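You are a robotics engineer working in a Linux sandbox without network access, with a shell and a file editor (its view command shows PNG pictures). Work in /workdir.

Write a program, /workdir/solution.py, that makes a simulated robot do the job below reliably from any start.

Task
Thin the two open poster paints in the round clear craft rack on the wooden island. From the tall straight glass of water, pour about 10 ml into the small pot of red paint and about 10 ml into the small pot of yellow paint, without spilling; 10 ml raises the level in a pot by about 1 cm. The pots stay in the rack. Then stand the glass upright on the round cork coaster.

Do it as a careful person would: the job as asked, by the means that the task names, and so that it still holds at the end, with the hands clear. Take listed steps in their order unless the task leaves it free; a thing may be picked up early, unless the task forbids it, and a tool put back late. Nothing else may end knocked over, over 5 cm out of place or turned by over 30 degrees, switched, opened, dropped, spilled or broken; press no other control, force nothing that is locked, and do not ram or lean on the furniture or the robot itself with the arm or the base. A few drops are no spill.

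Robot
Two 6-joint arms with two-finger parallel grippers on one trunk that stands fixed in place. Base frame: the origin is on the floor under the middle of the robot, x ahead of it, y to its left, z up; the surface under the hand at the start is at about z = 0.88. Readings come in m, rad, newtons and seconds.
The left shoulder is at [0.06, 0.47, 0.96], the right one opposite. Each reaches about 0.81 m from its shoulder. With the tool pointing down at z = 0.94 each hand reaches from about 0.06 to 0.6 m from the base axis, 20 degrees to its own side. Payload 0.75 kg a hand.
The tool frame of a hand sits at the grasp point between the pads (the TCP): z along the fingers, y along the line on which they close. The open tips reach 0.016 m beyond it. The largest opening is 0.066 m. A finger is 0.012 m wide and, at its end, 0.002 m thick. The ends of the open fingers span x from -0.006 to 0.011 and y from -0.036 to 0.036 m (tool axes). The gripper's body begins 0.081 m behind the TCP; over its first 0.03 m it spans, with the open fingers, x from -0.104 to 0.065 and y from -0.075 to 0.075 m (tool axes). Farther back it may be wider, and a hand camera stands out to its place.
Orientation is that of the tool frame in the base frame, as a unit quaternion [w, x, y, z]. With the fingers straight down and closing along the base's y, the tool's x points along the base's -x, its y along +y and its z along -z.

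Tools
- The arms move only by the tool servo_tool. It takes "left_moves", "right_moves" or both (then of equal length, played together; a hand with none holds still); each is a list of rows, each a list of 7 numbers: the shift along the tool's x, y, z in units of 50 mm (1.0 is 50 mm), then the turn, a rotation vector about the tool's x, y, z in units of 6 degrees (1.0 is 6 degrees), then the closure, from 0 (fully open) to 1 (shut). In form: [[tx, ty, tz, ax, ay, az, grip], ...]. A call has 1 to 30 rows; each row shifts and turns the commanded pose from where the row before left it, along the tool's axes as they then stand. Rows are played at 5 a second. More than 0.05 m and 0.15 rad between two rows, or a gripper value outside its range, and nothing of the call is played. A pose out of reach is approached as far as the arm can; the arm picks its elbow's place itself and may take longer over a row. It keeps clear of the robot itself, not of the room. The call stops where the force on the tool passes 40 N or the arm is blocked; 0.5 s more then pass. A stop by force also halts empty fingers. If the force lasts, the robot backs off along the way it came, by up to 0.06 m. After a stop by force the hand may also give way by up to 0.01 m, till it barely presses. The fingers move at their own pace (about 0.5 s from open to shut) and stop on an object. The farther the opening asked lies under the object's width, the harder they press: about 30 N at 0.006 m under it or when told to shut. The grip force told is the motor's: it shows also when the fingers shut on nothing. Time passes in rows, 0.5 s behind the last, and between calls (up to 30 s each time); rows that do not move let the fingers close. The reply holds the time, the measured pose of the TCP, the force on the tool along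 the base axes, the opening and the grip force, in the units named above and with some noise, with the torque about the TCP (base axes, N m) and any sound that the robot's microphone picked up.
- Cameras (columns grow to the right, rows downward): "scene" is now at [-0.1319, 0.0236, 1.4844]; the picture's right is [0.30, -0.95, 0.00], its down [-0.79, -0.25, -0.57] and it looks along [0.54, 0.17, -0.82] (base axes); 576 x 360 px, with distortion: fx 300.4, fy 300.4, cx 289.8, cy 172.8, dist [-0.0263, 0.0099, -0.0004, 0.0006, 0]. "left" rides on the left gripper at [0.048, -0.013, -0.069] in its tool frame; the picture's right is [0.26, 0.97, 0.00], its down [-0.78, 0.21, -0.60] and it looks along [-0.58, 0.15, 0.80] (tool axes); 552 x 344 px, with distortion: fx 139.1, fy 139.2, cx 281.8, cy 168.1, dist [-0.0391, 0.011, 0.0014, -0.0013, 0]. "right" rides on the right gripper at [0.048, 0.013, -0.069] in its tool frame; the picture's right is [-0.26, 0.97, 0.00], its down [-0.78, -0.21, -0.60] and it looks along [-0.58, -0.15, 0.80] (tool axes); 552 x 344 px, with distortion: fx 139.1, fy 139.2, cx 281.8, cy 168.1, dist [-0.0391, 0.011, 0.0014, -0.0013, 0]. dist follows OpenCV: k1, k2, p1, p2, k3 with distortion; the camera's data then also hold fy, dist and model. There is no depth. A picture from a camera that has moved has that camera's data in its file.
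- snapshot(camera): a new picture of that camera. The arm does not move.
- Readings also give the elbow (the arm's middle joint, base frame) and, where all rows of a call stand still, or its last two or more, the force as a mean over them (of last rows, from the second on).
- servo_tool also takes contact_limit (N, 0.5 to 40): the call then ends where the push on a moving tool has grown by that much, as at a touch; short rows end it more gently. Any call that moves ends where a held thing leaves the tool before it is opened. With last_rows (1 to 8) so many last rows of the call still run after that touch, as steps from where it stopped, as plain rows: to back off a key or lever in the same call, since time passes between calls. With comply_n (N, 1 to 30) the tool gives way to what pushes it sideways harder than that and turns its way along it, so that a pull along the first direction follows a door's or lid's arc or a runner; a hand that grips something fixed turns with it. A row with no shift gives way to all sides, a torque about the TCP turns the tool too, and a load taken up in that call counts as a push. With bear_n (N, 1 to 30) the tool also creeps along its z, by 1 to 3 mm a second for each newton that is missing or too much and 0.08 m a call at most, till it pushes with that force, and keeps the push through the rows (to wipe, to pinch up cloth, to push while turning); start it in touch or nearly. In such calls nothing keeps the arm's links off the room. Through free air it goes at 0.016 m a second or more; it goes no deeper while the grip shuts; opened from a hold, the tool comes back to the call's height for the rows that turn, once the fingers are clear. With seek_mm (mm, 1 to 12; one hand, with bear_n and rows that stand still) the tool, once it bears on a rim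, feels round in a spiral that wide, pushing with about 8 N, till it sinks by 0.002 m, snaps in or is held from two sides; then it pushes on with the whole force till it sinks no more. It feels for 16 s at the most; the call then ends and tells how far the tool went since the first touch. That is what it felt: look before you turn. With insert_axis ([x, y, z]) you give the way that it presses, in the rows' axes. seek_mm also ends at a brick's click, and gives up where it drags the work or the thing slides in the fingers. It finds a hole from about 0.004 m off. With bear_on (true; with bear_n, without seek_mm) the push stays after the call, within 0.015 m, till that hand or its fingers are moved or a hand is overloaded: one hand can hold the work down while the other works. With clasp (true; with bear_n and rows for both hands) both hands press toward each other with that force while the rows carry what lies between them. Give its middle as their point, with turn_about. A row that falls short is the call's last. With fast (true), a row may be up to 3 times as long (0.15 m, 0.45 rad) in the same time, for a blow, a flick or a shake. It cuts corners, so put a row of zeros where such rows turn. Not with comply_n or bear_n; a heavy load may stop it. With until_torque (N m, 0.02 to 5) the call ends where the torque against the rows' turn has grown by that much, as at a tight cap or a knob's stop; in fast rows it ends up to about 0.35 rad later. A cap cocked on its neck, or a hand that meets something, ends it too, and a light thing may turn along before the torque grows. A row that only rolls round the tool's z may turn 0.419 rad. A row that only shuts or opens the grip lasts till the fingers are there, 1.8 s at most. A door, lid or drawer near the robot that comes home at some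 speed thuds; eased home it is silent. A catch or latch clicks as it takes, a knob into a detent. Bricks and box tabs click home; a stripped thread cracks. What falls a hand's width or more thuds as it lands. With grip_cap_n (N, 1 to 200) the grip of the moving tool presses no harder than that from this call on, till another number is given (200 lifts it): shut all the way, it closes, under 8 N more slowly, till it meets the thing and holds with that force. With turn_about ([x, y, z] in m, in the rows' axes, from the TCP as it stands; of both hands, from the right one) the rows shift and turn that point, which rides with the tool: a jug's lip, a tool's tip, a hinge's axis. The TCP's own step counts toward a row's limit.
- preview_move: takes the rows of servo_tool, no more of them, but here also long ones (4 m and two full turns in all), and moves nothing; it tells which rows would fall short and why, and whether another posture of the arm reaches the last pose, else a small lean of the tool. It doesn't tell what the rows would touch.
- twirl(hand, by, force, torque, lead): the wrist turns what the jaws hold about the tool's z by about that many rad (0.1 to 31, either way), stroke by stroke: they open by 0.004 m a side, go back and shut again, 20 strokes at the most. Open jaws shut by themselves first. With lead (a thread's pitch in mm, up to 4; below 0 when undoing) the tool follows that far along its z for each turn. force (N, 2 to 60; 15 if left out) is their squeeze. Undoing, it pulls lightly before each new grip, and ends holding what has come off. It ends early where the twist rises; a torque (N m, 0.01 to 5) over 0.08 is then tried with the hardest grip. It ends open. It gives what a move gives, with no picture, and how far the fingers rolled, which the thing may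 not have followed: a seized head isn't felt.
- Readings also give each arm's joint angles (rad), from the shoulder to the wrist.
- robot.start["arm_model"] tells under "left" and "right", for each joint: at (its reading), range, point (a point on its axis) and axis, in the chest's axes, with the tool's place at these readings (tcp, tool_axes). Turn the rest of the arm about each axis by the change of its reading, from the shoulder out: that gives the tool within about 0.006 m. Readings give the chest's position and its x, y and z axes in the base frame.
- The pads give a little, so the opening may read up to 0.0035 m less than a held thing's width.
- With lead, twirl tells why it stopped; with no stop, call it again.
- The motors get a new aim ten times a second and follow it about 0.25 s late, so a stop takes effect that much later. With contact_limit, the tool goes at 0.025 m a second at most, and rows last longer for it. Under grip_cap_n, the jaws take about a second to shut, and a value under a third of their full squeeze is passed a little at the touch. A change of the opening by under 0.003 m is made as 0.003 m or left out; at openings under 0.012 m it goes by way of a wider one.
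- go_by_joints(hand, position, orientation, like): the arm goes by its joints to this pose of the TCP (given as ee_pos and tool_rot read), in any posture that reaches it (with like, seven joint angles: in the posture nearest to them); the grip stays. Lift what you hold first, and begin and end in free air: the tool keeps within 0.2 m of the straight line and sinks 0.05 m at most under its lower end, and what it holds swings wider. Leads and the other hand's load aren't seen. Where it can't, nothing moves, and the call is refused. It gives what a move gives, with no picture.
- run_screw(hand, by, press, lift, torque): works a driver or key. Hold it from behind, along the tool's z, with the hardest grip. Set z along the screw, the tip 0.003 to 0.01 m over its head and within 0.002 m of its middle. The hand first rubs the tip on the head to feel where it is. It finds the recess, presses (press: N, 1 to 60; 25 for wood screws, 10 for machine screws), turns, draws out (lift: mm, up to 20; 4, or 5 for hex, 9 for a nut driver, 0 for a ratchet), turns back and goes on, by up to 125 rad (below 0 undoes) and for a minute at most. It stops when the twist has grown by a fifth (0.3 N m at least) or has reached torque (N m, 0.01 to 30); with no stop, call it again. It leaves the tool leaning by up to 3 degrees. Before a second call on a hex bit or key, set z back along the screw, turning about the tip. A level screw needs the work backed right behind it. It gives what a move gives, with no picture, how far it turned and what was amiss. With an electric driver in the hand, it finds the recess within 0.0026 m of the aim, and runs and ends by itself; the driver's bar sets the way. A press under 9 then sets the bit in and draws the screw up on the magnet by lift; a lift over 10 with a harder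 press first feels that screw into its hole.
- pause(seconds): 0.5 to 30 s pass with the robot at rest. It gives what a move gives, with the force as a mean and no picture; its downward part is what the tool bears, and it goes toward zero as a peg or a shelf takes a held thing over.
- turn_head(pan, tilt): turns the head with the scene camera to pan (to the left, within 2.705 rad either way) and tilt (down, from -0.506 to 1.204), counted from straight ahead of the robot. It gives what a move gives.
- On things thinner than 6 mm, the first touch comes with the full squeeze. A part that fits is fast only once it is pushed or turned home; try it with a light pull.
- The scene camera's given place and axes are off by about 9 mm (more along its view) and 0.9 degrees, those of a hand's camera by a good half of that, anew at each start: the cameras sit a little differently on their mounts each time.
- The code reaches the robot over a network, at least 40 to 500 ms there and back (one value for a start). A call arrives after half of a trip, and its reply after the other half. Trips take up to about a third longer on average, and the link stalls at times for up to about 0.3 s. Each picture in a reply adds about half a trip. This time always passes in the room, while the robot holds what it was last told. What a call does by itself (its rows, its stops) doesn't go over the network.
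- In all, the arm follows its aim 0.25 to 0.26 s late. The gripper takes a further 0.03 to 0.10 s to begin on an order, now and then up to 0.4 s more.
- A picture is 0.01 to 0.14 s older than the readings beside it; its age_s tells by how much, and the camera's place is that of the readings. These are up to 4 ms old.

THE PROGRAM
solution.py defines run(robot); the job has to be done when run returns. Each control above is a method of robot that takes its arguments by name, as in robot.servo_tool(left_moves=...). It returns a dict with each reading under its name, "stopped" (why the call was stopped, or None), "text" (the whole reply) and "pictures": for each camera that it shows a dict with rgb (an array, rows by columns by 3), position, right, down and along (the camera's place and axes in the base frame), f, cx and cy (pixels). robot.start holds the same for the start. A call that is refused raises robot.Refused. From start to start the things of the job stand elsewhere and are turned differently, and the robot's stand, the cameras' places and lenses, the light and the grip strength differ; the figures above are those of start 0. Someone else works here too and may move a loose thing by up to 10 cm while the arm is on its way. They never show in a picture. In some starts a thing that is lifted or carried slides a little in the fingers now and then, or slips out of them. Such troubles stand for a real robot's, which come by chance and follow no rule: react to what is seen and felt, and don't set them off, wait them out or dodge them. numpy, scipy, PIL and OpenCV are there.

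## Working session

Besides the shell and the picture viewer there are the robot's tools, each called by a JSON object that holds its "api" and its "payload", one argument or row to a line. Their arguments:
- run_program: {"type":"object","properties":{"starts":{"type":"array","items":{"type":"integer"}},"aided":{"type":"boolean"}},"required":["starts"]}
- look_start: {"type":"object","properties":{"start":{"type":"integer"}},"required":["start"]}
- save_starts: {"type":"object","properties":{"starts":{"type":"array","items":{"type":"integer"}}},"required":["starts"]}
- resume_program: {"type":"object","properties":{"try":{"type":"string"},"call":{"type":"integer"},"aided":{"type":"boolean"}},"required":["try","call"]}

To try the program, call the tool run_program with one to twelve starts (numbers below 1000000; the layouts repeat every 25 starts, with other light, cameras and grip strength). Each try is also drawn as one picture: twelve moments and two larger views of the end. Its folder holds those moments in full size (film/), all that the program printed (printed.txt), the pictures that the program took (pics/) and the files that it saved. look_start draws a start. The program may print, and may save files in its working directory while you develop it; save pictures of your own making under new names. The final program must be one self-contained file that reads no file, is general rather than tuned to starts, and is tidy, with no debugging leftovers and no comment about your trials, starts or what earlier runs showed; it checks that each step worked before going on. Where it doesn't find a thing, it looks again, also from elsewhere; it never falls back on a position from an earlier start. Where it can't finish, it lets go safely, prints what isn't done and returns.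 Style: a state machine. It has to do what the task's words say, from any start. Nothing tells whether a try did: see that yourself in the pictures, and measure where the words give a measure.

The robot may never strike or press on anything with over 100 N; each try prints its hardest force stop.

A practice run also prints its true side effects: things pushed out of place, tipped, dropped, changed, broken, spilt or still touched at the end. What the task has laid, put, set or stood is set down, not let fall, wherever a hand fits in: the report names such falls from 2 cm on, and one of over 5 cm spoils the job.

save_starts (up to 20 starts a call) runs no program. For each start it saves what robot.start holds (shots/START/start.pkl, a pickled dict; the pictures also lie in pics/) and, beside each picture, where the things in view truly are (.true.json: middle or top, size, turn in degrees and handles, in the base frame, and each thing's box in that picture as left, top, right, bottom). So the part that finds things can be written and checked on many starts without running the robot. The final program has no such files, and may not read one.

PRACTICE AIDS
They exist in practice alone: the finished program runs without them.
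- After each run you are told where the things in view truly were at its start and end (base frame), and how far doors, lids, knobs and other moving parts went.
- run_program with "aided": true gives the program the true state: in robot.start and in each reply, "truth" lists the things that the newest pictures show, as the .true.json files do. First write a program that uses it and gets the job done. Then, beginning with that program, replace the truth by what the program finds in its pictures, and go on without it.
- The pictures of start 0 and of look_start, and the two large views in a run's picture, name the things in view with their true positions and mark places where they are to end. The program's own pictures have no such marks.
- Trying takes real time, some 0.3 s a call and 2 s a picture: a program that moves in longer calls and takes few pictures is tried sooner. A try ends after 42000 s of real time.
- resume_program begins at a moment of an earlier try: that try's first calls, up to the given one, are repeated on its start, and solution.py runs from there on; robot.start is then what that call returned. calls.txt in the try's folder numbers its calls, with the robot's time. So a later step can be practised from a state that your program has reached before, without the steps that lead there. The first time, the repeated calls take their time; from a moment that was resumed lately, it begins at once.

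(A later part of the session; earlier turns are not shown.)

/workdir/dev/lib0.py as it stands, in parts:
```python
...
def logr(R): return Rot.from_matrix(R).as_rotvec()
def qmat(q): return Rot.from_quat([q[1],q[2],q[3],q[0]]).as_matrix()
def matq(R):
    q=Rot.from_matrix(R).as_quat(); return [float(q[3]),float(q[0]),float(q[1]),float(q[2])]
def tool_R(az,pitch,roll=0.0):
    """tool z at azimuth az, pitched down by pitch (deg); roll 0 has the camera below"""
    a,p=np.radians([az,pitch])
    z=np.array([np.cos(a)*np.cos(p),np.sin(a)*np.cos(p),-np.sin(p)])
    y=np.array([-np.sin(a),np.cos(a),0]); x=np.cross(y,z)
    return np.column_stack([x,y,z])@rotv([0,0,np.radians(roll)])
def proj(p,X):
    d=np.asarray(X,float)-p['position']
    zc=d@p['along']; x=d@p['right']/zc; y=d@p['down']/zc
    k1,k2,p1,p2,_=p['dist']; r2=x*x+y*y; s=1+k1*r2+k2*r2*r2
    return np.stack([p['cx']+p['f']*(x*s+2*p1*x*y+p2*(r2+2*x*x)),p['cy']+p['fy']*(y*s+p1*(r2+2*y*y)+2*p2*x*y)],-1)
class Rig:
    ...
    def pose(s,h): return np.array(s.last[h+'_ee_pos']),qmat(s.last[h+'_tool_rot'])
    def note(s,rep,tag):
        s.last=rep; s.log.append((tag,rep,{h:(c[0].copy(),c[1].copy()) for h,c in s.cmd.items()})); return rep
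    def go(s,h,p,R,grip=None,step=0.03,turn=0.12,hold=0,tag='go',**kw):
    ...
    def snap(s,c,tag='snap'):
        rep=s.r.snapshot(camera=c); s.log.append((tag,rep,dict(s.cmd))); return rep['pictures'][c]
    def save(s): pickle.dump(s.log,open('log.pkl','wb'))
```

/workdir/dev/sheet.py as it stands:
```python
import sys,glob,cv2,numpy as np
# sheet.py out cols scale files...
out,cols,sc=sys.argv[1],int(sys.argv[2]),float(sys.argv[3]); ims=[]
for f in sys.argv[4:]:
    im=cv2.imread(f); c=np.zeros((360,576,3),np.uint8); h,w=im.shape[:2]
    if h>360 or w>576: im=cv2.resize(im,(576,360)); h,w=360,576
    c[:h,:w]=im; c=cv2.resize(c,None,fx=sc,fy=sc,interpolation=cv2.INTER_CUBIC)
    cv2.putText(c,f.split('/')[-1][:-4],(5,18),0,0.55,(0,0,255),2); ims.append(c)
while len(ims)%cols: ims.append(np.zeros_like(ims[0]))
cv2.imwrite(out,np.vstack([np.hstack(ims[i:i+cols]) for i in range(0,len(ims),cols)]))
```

View /workdir/dev/s.png

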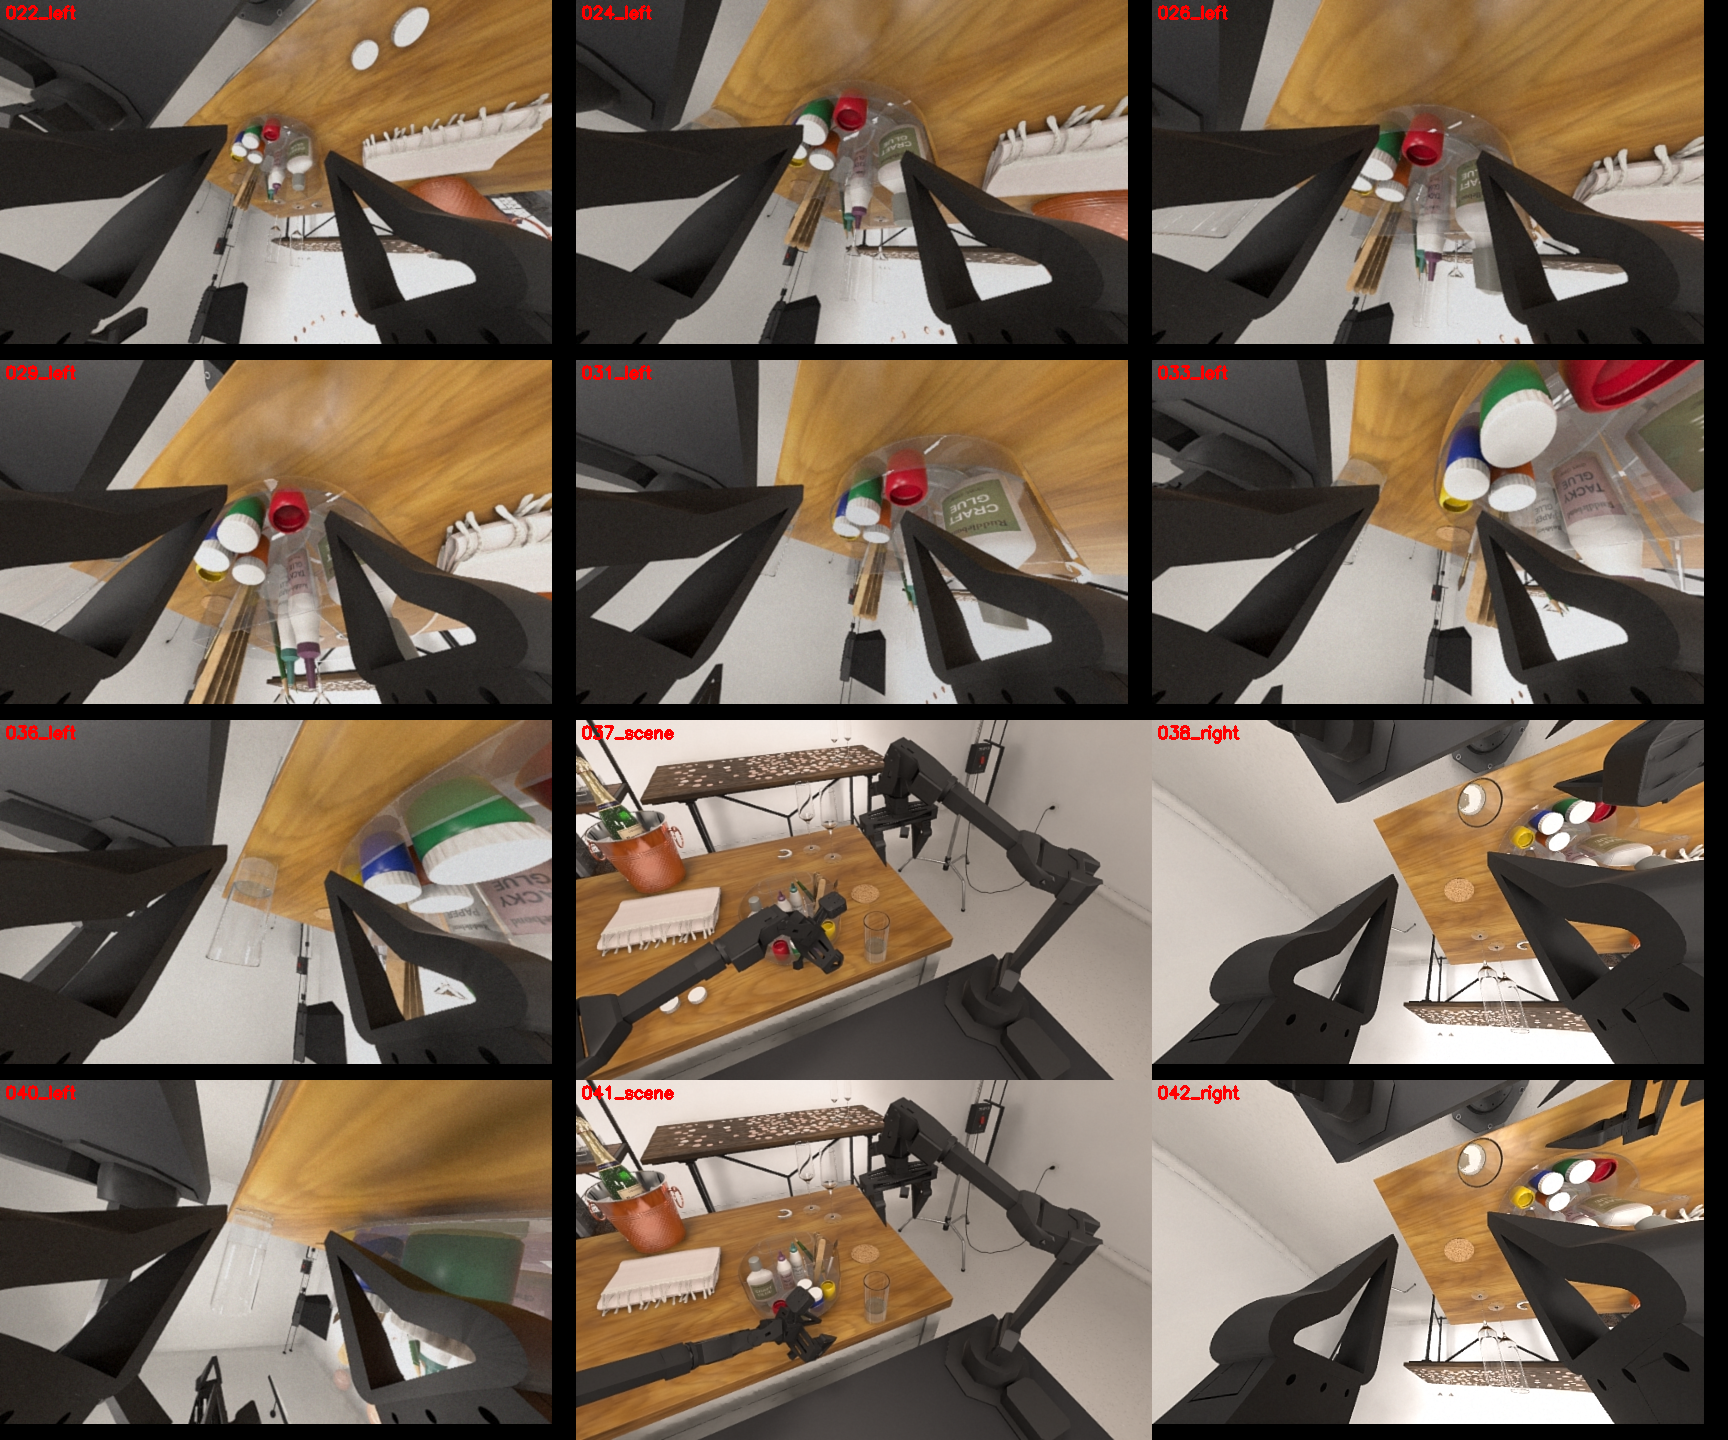

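```bash
cd /workdir; cat > dev/ov.py <<'E'
import sys; sys.path.insert(0,'dev')
from lib0 import *
def circle(c,r,n=48,ax=None):
    a=np.linspace(0,2*np.pi,n,endpoint=False)
    return np.asarray(c)+r*np.stack([np.cos(a),np.sin(a),0*a],1)
def draw(im,p,X,col,sc,off=(0,0)):
    if ((X-p['position'])@p['along']).min()<0.01: return
    uv=(proj(p,X)+0.5-np.array(off))*sc-0.5
    cv2.polylines(im,[np.round(uv*16).astype(np.int32)],True,col,1,cv2.LINE_AA,4)
if __name__=='__main__':
    log=pickle.load(open(sys.argv[1]+'/log.pkl','rb'))
    ims=[]
    for tag,rep,cmd in log:
        for c,p in rep.get('pictures',{}).items():
            if c=='scene': continue
            print(c,p['position'],p['along'])
            x0,y0,x1,y1=150,40,430,260; sc=2
            im=cv2.resize(p['rgb'][y0:y1,x0:x1,::-1],None,fx=sc,fy=sc,interpolation=cv2.INTER_CUBIC)
            for t in rep['truth']:
                cc=t['centre']
                if t['name']=='paint pot lid': draw(im,p,circle([cc[0],cc[1],t['foot_top_z'][1]],0.0195),(255,0,0),sc,(x0,y0))
                if t['name']=='poster paint pot': draw(im,p,circle([cc[0],cc[1],0.944],0.016),(0,255,0),sc,(x0,y0))
                if t['name']=='tall glass':
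                    for z in t['foot_top_z']: draw(im,p,circle([cc[0],cc[1],z],0.032),(255,0,255),sc,(x0,y0))
                if t['name']=='coaster': draw(im,p,circle([cc[0],cc[1],0.886],0.05),(255,0,255),sc,(x0,y0))
            ims.append(im)
    ims=ims[:9]
    cv2.imwrite('dev/s.png',np.vstack([np.hstack(ims[i:i+3]) for i in (0,3,6)]))
E
python3 dev/ov.py runs/003_start4; cat runs/003_start4/calls.txt | tail -22 | cut -c1-150
```

```text
left [0.3022 0.0585 1.0912] [ 0.6454 -0.5116 -0.5673]
left [0.2969 0.0567 1.0367] [ 0.6434 -0.511  -0.5701]
left [0.3082 0.0158 1.059 ] [ 0.5095 -0.3468 -0.7876]
left [0.282  0.0522 1.0402] [ 0.462  -0.7798 -0.4223]
left [ 0.296  -0.042   1.0455] [ 0.4593 -0.7953 -0.3957]
left [ 0.2325 -0.0607  1.0196] [ 0.3837 -0.8166 -0.4313]
right [ 0.2459 -0.2813  1.2641] [ 0.5685 -0.1714 -0.8046]
left [ 0.2295 -0.0314  0.9278] [ 0.3976 -0.9175 -0.0064]
right [ 0.2459 -0.2813  1.264 ] [ 0.5685 -0.1715 -0.8046]
16 14.8 s servo_tool
17 15.8 s servo_tool
18 19.2 s servo_tool
19 19.4 s snapshot
20 21.5 s servo_tool
21 21.7 s snapshot
22 22.9 s servo_tool
23 23.1 s snapshot
24 24.6 s servo_tool
25 24.8 s snapshot
26 26.9 s servo_tool
27 27.1 s snapshot
28 28.8 s servo_tool
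29 29.0 s snapshot
30 30.5 s servo_tool
31 30.7 s snapshot
32 31.1 s snapshot
33 31.4 s snapshot
34 33.1 s servo_tool
35 33.3 s snapshot
36 33.6 s snapshot
37 34.0 s snapshot
```

View /workdir/dev/s.png

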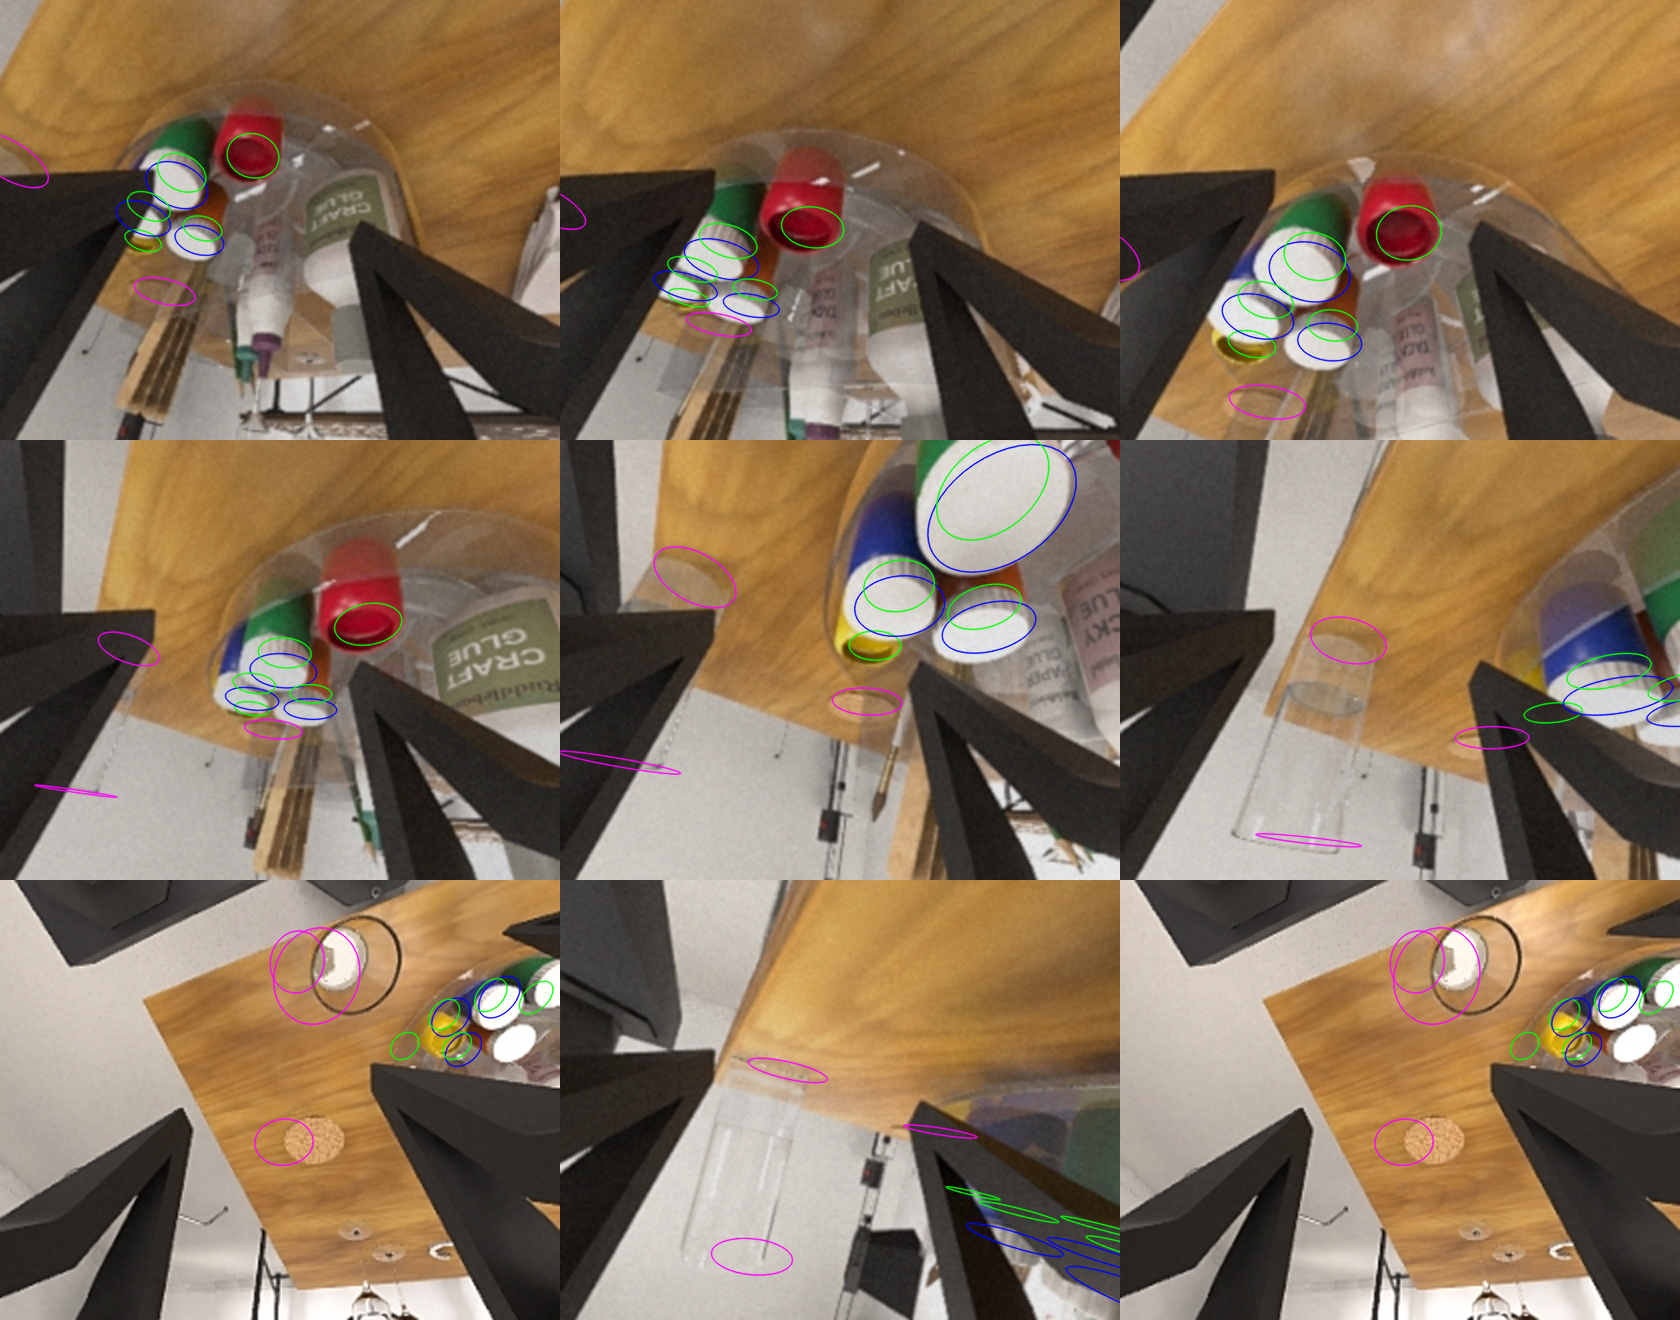

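```bash
cd /workdir; cat >> dev/lib0.py <<'E'
SIDE={'right':1.0,'left':-1.0}
LO=np.array([-3.05,-1.81,0.035,-3.05,-1.83,-3.05]); HI=np.array([3.05,1.22,3.10,3.05,2.19,3.05])
UPPER,BEND,FORE,HAND=0.3058,0.1958,0.3,0.1997
def Rz(a): c,s=np.cos(a),np.sin(a); return np.array([[c,-s,0],[s,c,0],[0,0,1.]])
def Ry(a): c,s=np.cos(a),np.sin(a); return np.array([[c,0,s],[0,1.,0],[-s,0,c]])
def shoulder(h): return np.array([0.06,-0.47*SIDE[h],0.96])
def fk(h,q,full=False):
    s=SIDE[h]; B=Rz(s*q[0]); e=shoulder(h)+UPPER*(B@Ry(q[1]+BEND))[:,2]
    F=B@Ry(q[1]+q[2]); w=e+FORE*F[:,2]; R=F@Rz(s*q[3])@Ry(q[4])@Rz(s*q[5]); p=w+HAND*R[:,2]
    return (p,R,e,w) if full else (p,R)
def ik(h,p,R):
    s=SIDE[h]; v=p-HAND*R[:,2]-shoulder(h); d=np.linalg.norm(v)
    c=(d*d-UPPER**2-FORE**2)/(2*UPPER*FORE)
    if abs(c)>1: return []
    g=np.arccos(c); az=np.arctan2(v[1],v[0])
    q2=np.arctan2(np.hypot(v[0],v[1]),v[2])-np.arctan2(FORE*np.sin(g),UPPER+FORE*np.cos(g))-BEND; q3=g+BEND
    M=(Rz(az)@Ry(q2+q3)).T@R; out=[]
    for sg in(1,-1):
        q5=sg*np.arccos(np.clip(M[2,2],-1,1)); q4=np.arctan2(sg*M[1,2],sg*M[0,2]); q6=np.arctan2(sg*M[2,1],-sg*M[2,0])
        q=np.array([s*az,q2,q3,s*q4,q5,s*q6])
        if (q>LO).all() and (q<HI).all(): out.append(q)
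    return out
def q6of(rep,h): return np.delete(np.array(rep[h+'_joint angles']),2)
def goj(g,h,p,R,like=None,tag='goj'):
    sols=ik(h,np.array(p,float),R); ref=q6of(g.last,h) if like is None else like
    q=min(sols,key=lambda q:np.abs(q-ref).sum())
    g.cmd[h]=(np.array(p,float),R)
    rep=g.note(g.r.go_by_joints(hand=h,position=[float(v) for v in p],orientation=matq(R),like=[float(v) for v in np.insert(q,2,0)]),tag)
    pm,Rm=g.pose(h)
    print(tag,h,'t',rep['t'],'stop',rep['stopped'],'dp',(pm-p)*1000,'dr',np.degrees(logr(Rm@R.T)),'q',rep[h+'_joint angles'],'want',q)
    return rep
E
python3 - <<'E'
import sys; sys.path.insert(0,'/workdir/dev')
from lib0 import *
log=pickle.load(open('/workdir/runs/003_start4/log.pkl','rb'))
seen={}
for tag,rep,cmd in log:
    for t in rep['truth']: seen[(t['name'],tuple(t['centre']))]=t
    if tag=='go':
        for h in('left',):
            q=q6of(rep,h); p,R=fk(h,q); pm,Rm=np.array(rep[h+'_ee_pos']),qmat(rep[h+'_tool_rot'])
            if rep['t']>15: print((p-pm)*1000,np.degrees(logr(R@Rm.T)),[x-q for x in ik(h,pm,Rm)][0])
for k,t in sorted(seen.items()):
    if not any(w in k[0] for w in('stick','lid','pot','cap')): print(t)
E
cat > dev/e2.py <<'E'
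def run(robot):
    g=Rig(robot)
    T={t['name']:t for t in robot.start['truth']}
    G=np.array(T['tall glass']['centre']); G[2]=0.88
    az=35
    n=np.array([np.cos(np.radians(az)),np.sin(np.radians(az)),0])
    for back,z,pitch in[(0.06,0.25,75),(0.07,0.19,60),(0.08,0.14,40),(0.10,0.10,15),(0.07,0.09,15),(0.055,0.09,15)]:
        if z>0.12: goj(g,'right',G-back*n+[0,0,z],tool_R(az,pitch))
        else: g.go('right',G-back*n+[0,0,z],tool_R(az,pitch))
        g.snap('right')
        if z<0.1: g.snap('scene')
    g.go('right',G-0.1*n+[0,0,0.15],tool_R(az,35))
    goj(g,'right',G-0.1*n+[0,0,0.15],tool_R(az,35,170)); g.snap('right')
    g.save()
E
cat dev/lib0.py dev/e2.py > solution.py
```

```text
[-0.2225 -0.2163 -0.0586] [-0.0098  0.0807 -0.0108] [-0.0008 -0.0001 -0.0001 -0.0002 -0.0012 -0.0006]
[-0.0752 -0.3513  0.0866] [-0.0041 -0.0808 -0.086 ] [-0.001  -0.0004  0.0006  0.001   0.0006  0.0007]
[ 0.0206  0.0757 -0.0698] [ 0.0618 -0.0677 -0.0734] [-0.0003  0.0001 -0.0004  0.0012  0.0001  0.0011]
[-0.4423 -0.3317  0.4966] [-0.0887 -0.0117 -0.1506] [-0.0006  0.0011 -0.0004 -0.0013  0.0009  0.0023]
[-0.5164 -0.0726 -0.2651] [ 0.0327  0.0899 -0.0969] [-0.0005  0.001  -0.0029 -0.0011  0.0006  0.0008]
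[ 0.2395 -0.173   0.0482] [-0.0641 -0.0337 -0.0344] [ 0.0004 -0.0002  0.0001 -0.0007  0.0013  0.0014]
[-0.6045 -0.4362  0.2736] [ 0.09   -0.0805 -0.1188] [-0.0016 -0.002   0.0048  0.0016 -0.0036  0.0006]
[ 0.0526  0.2753 -0.2776] [ 0.1351 -0.0489 -0.0284] [-0.0002 -0.0005  0.0007  0.0014 -0.0021  0.0004]
[ 0.5728  0.5726 -0.7273] [ 0.1496 -0.0679  0.1004] [ 0.0005 -0.0003 -0.0009  0.0183  0.0006 -0.0173]
{'name': 'art brush', 'centre': [0.465, -0.192, 0.967], 'size': [0.01, 0.01, 0.146], 'yaw': -90.0, 'tilt': 18, 'foot_top_z': [0.896, 1.038]}
{'name': 'coaster', 'centre': [0.536, -0.334, 0.883], 'size': [0.1, 0.1, 0.006], 'yaw': -131.0, 'tilt': 0, 'foot_top_z': [0.88, 0.886]}
{'name': 'craft glue bottle', 'centre': [0.464, 0.013, 0.954], 'size': [0.068, 0.041, 0.115], 'yaw': -90.0, 'tilt': 0, 'foot_top_z': [0.897, 1.012]}
{'name': 'craft turntable', 'centre': [0.484, -0.081, 0.928], 'handles': [[0.333, -0.075, 0.93]], 'moves': 'turns', 'axis': [0.0, 0.0, 1.0], 'pivot': [0.47, -0.075, 0.892], 'now': -0.0, 'shut_open': [0.0, 360.0]}
{'name': 'green pencil', 'centre': [0.51, -0.132, 0.971], 'size': [0.007, 0.008, 0.156], 'yaw': -90.0, 'tilt': 21, 'foot_top_z': [0.897, 1.045]}
{'name': 'tacky glue bottle', 'centre': [0.47, -0.055, 0.956], 'size': [0.038, 0.038, 0.118], 'yaw': -90.0, 'tilt': 0, 'foot_top_z': [0.897, 1.015]}
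{'name': 'tall glass', 'centre': [0.283, -0.252, 0.955], 'size': [0.064, 0.062, 0.15], 'yaw': -48.0, 'tilt': 0, 'foot_top_z': [0.88, 1.03]}
{'name': 'turntable base', 'centre': [0.47, -0.075, 0.885], 'size': [0.188, 0.188, 0.011], 'yaw': -90.0, 'tilt': 0, 'foot_top_z': [0.88, 0.891]}
```

{"api": "run_program", "payload": {
  "starts": [9],
  "aided": true
}}

```text
start 9: the program ran to its end; ended at 15 s after 17 calls; force stops 0; side effects: none; picture: runs/004_start9/film.png
truly, at the start (base frame, m): tall glass middle [0.483, -0.159, 0.955], turned -110.0 degrees; poster paint pot middle [0.335, 0.108, 0.92], turned -90.0 degrees; poster paint pot middle [0.35, -0.03, 0.92], turned -90.0 degrees; coaster middle [0.599, -0.369, 0.883], turned 61.0 degrees; art brush middle [0.422, -0.067, 0.967], turned -90.0 degrees; wooden craft stick middle [0.4, -0.023, 0.983], turned -90.0 degrees; wooden craft stick middle [0.411, -0.024, 0.983], turned -90.0 degrees; wooden craft stick middle [0.422, -0.025, 0.984], turned -90.0 degrees; wooden craft stick middle [0.433, -0.025, 0.984], turned -90.0 degrees; paint pot lid middle [0.35, 0.31, 0.886], turned -90.0 degrees; paint pot lid middle [0.326, 0.013, 0.951], turned -90.0 degrees; paint pot lid middle [0.367, 0.03, 0.951], turned -90.0 degrees; poster paint pot middle [0.326, 0.013, 0.92], turned -90.0 degrees; glue cap middle [0.457, 0.031, 1.023], turned -90.0 degrees; green pencil middle [0.467, -0.007, 0.971], turned -90.0 degrees; paint pot lid middle [0.35, 0.25, 0.886], turned -90.0 degrees
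truly, at the end (base frame, m): tall glass middle [0.483, -0.159, 0.955], turned -110.0 degrees; poster paint pot middle [0.335, 0.108, 0.92], turned -90.0 degrees; poster paint pot middle [0.35, -0.03, 0.92], turned -90.0 degrees; coaster middle [0.599, -0.369, 0.883], turned 61.0 degrees; art brush middle [0.422, -0.067, 0.967], turned -90.0 degrees; wooden craft stick middle [0.422, -0.025, 0.984], turned -90.0 degrees; wooden craft stick middle [0.411, -0.024, 0.983], turned -90.0 degrees; wooden craft stick middle [0.433, -0.025, 0.984], turned -90.0 degrees; wooden craft stick middle [0.4, -0.023, 0.983], turned -90.0 degrees; green pencil middle [0.467, -0.007, 0.971], turned -90.0 degrees; green pencil middle [0.481, -0.012, 0.968], turned -90.0 degrees; paint pot lid middle [0.326, 0.013, 0.951], turned -90.0 degrees; glue cap middle [0.457, 0.031, 1.023], turned -90.0 degrees; paint pot lid middle [0.367, 0.03, 0.951], turned -90.0 degrees; paper glue bottle middle [0.457, 0.031, 0.953], turned -90.0 degrees; poster paint pot middle [0.326, 0.013, 0.92], turned -90.0 degrees
truly, parts that move: craft turntable turns from 0 (shut) to 360 (open) degrees: -0 at the start, -0 to -0 on the way, -0 at the end
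goj right t 1.4 stop None dp [-3.2509  0.2146 -6.1   ] dr [-0.4841  1.1194 -0.1428] q [0.644, 0.227, 0.0, 1.077, -0.005, 1.597, 0.033] want [ 0.6402  0.2266  1.0605 -0.0076  1.5928  0.0282]
goj right t 2.9 stop None dp [  2.9406   1.3504 -16.8   ] dr [-1.8539  2.013  -0.0163] q [0.646, 0.028, 0.0, 1.635, -0.024, 1.004, 0.04] want [ 0.645  -0.0124  1.6423 -0.0204  0.9884  0.0408]
goj right t 4.5 stop None dp [  1.5322  -0.1139 -15.    ] dr [-1.2934  1.9477  0.0341] q [0.648, -0.112, 0.0, 2.112, -0.091, 0.311, 0.112] want [ 0.6524 -0.1437  2.1152 -0.108   0.2995  0.13  ]
go right t 5.6 stop None dp [12.7152  6.0576 13.4   ] dr [-11.2034  16.3827  -0.5317] q [0.651, -0.131, 0.0, 2.253, -0.595, 0.07, 0.623] F [11.2, 8.1, -2.0] gap 0.0661 0.1 pics []
go right t 6.7 stop None dp [ 6.1406  4.2504 14.1   ] dr [-11.0293  15.9515   0.393 ] q [0.646, -0.042, 0.0, 2.196, -0.859, 0.028, 0.876] F [-10.0, -6.0, 2.2] gap 0.0661 0.1 pics []
go right t 7.6 stop None dp [4.3534 3.2467 9.2   ] dr [-10.9272  16.3247   0.1188] q [0.646, 0.009, 0.0, 2.154, -1.061, 0.026, 1.086] F [-8.5, -7.8, 2.8] gap 0.0661 0.1 pics []
go right t 8.6 stop None dp [ 42.1152  29.4576 -50.9   ] dr [ 0.318  -0.3434  0.4278] q [0.646, 0.01, 0.0, 2.15, -1.082, 0.026, 1.098] F [-8.9, -6.5, 2.2] gap 0.0661 0.2 pics []
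goj right t 14.8 stop None dp [  1.2152   0.1576 -13.5   ] dr [-1.208   1.4116 -0.1104] q [0.656, -0.209, 0.0, 2.227, 2.941, -0.201, 0.047] want [ 0.6573 -0.2381  2.224   2.949  -0.1999  0.0409]
```

```bash
cd /workdir; python3 - <<'E'
import sys; sys.path.insert(0,'/workdir/dev')
from lib0 import *
log=pickle.load(open('/workdir/runs/004_start9/log.pkl','rb'))
for tag,rep,cmd in log:
    if tag!='snap': print(tag,[l for l in rep['text'].split('\n') if not l.startswith(('left','chest','head','right_'))])
E
python3 dev/sheet.py dev/s.png 3 1 $(ls runs/004_start9/pics/*.png | grep -v 000_ | awk 'NR!=7')
```

```text
goj ['t: 1.4']
goj ['t: 2.9']
goj ['t: 4.5']
go ['t: 5.6', "right hand out of reach, approached as far as the arm can: row 2 (row 2: the arm can't take that pose from this posture; short by 0.009 m and 0.087 rad)", "right joints allow a turn about the tool's z of: [2.618, -4.014]"]
go ['t: 6.7', "right joints allow a turn about the tool's z of: [1.571, -5.411]"]
go ['t: 7.6', "right joints allow a turn about the tool's z of: [1.222, -5.585]"]
go ['t: 8.6', "right hand out of reach, approached as far as the arm can: row 1 (row 1: the arm can't take that pose from this posture; short by 0.024 m and 0.105 rad)", "right joints allow a turn about the tool's z of: [1.396, -5.411]"]
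goj ['t: 14.8']
```

View /workdir/dev/s.png

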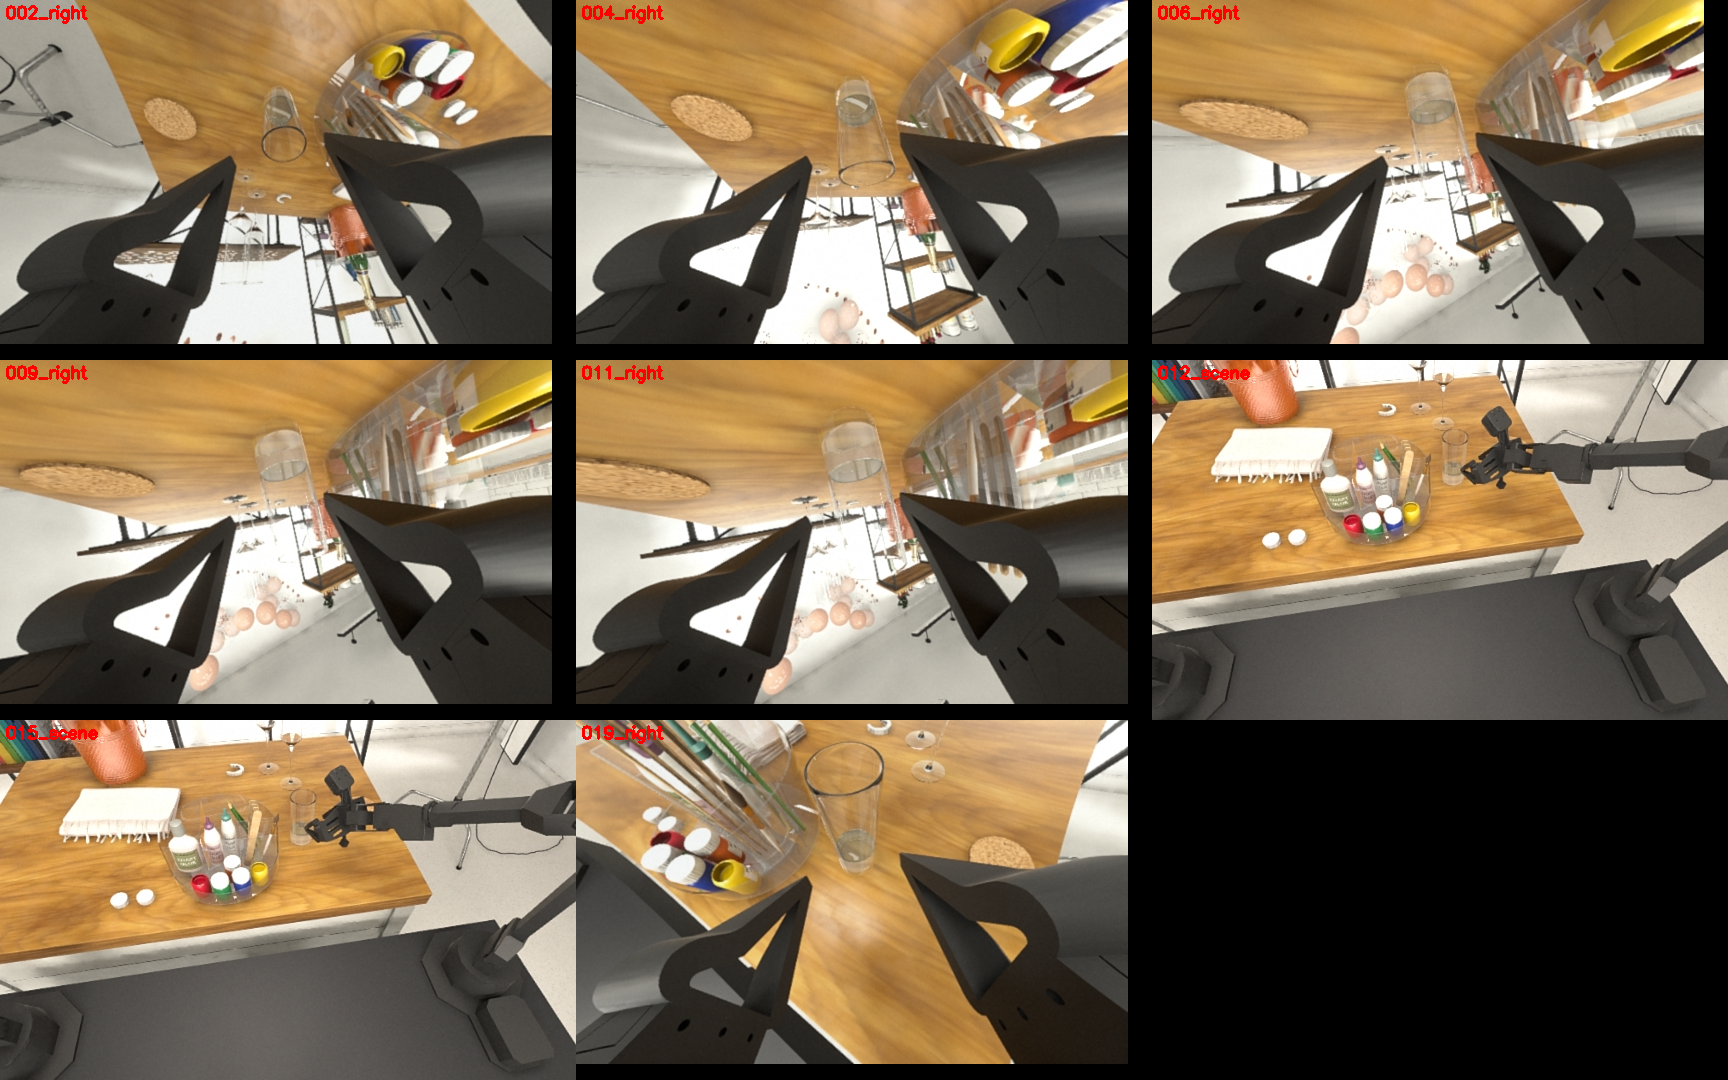

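```bash
cd /workdir; cat > dev/e3.py <<'E'
def run(robot):
    g=Rig(robot)
    T={t['name']:t for t in robot.start['truth']}
    G=np.array(T['tall glass']['centre']); G[2]=0.88
    v=G-shoulder('right'); az=np.degrees(np.arctan2(v[1],v[0]))+30
    n=np.array([np.cos(np.radians(az)),np.sin(np.radians(az)),0])
    goj(g,'left',[0.3,0.47,1.2],tool_R(0,90))
    g.snap('scene')
    for back,z,pitch in[(0.06,0.27,75),(0.09,0.20,45),(0.09,0.10,15)]:
        goj(g,'right',G-back*n+[0,0,z],tool_R(az,pitch)); g.snap('right')
    g.go('right',G-0.055*n+[0,0,0.095],tool_R(az,15)); g.snap('right'); g.snap('scene')
    g.save()
E
cat dev/lib0.py dev/e3.py > solution.py
```

```text
(no output)
```

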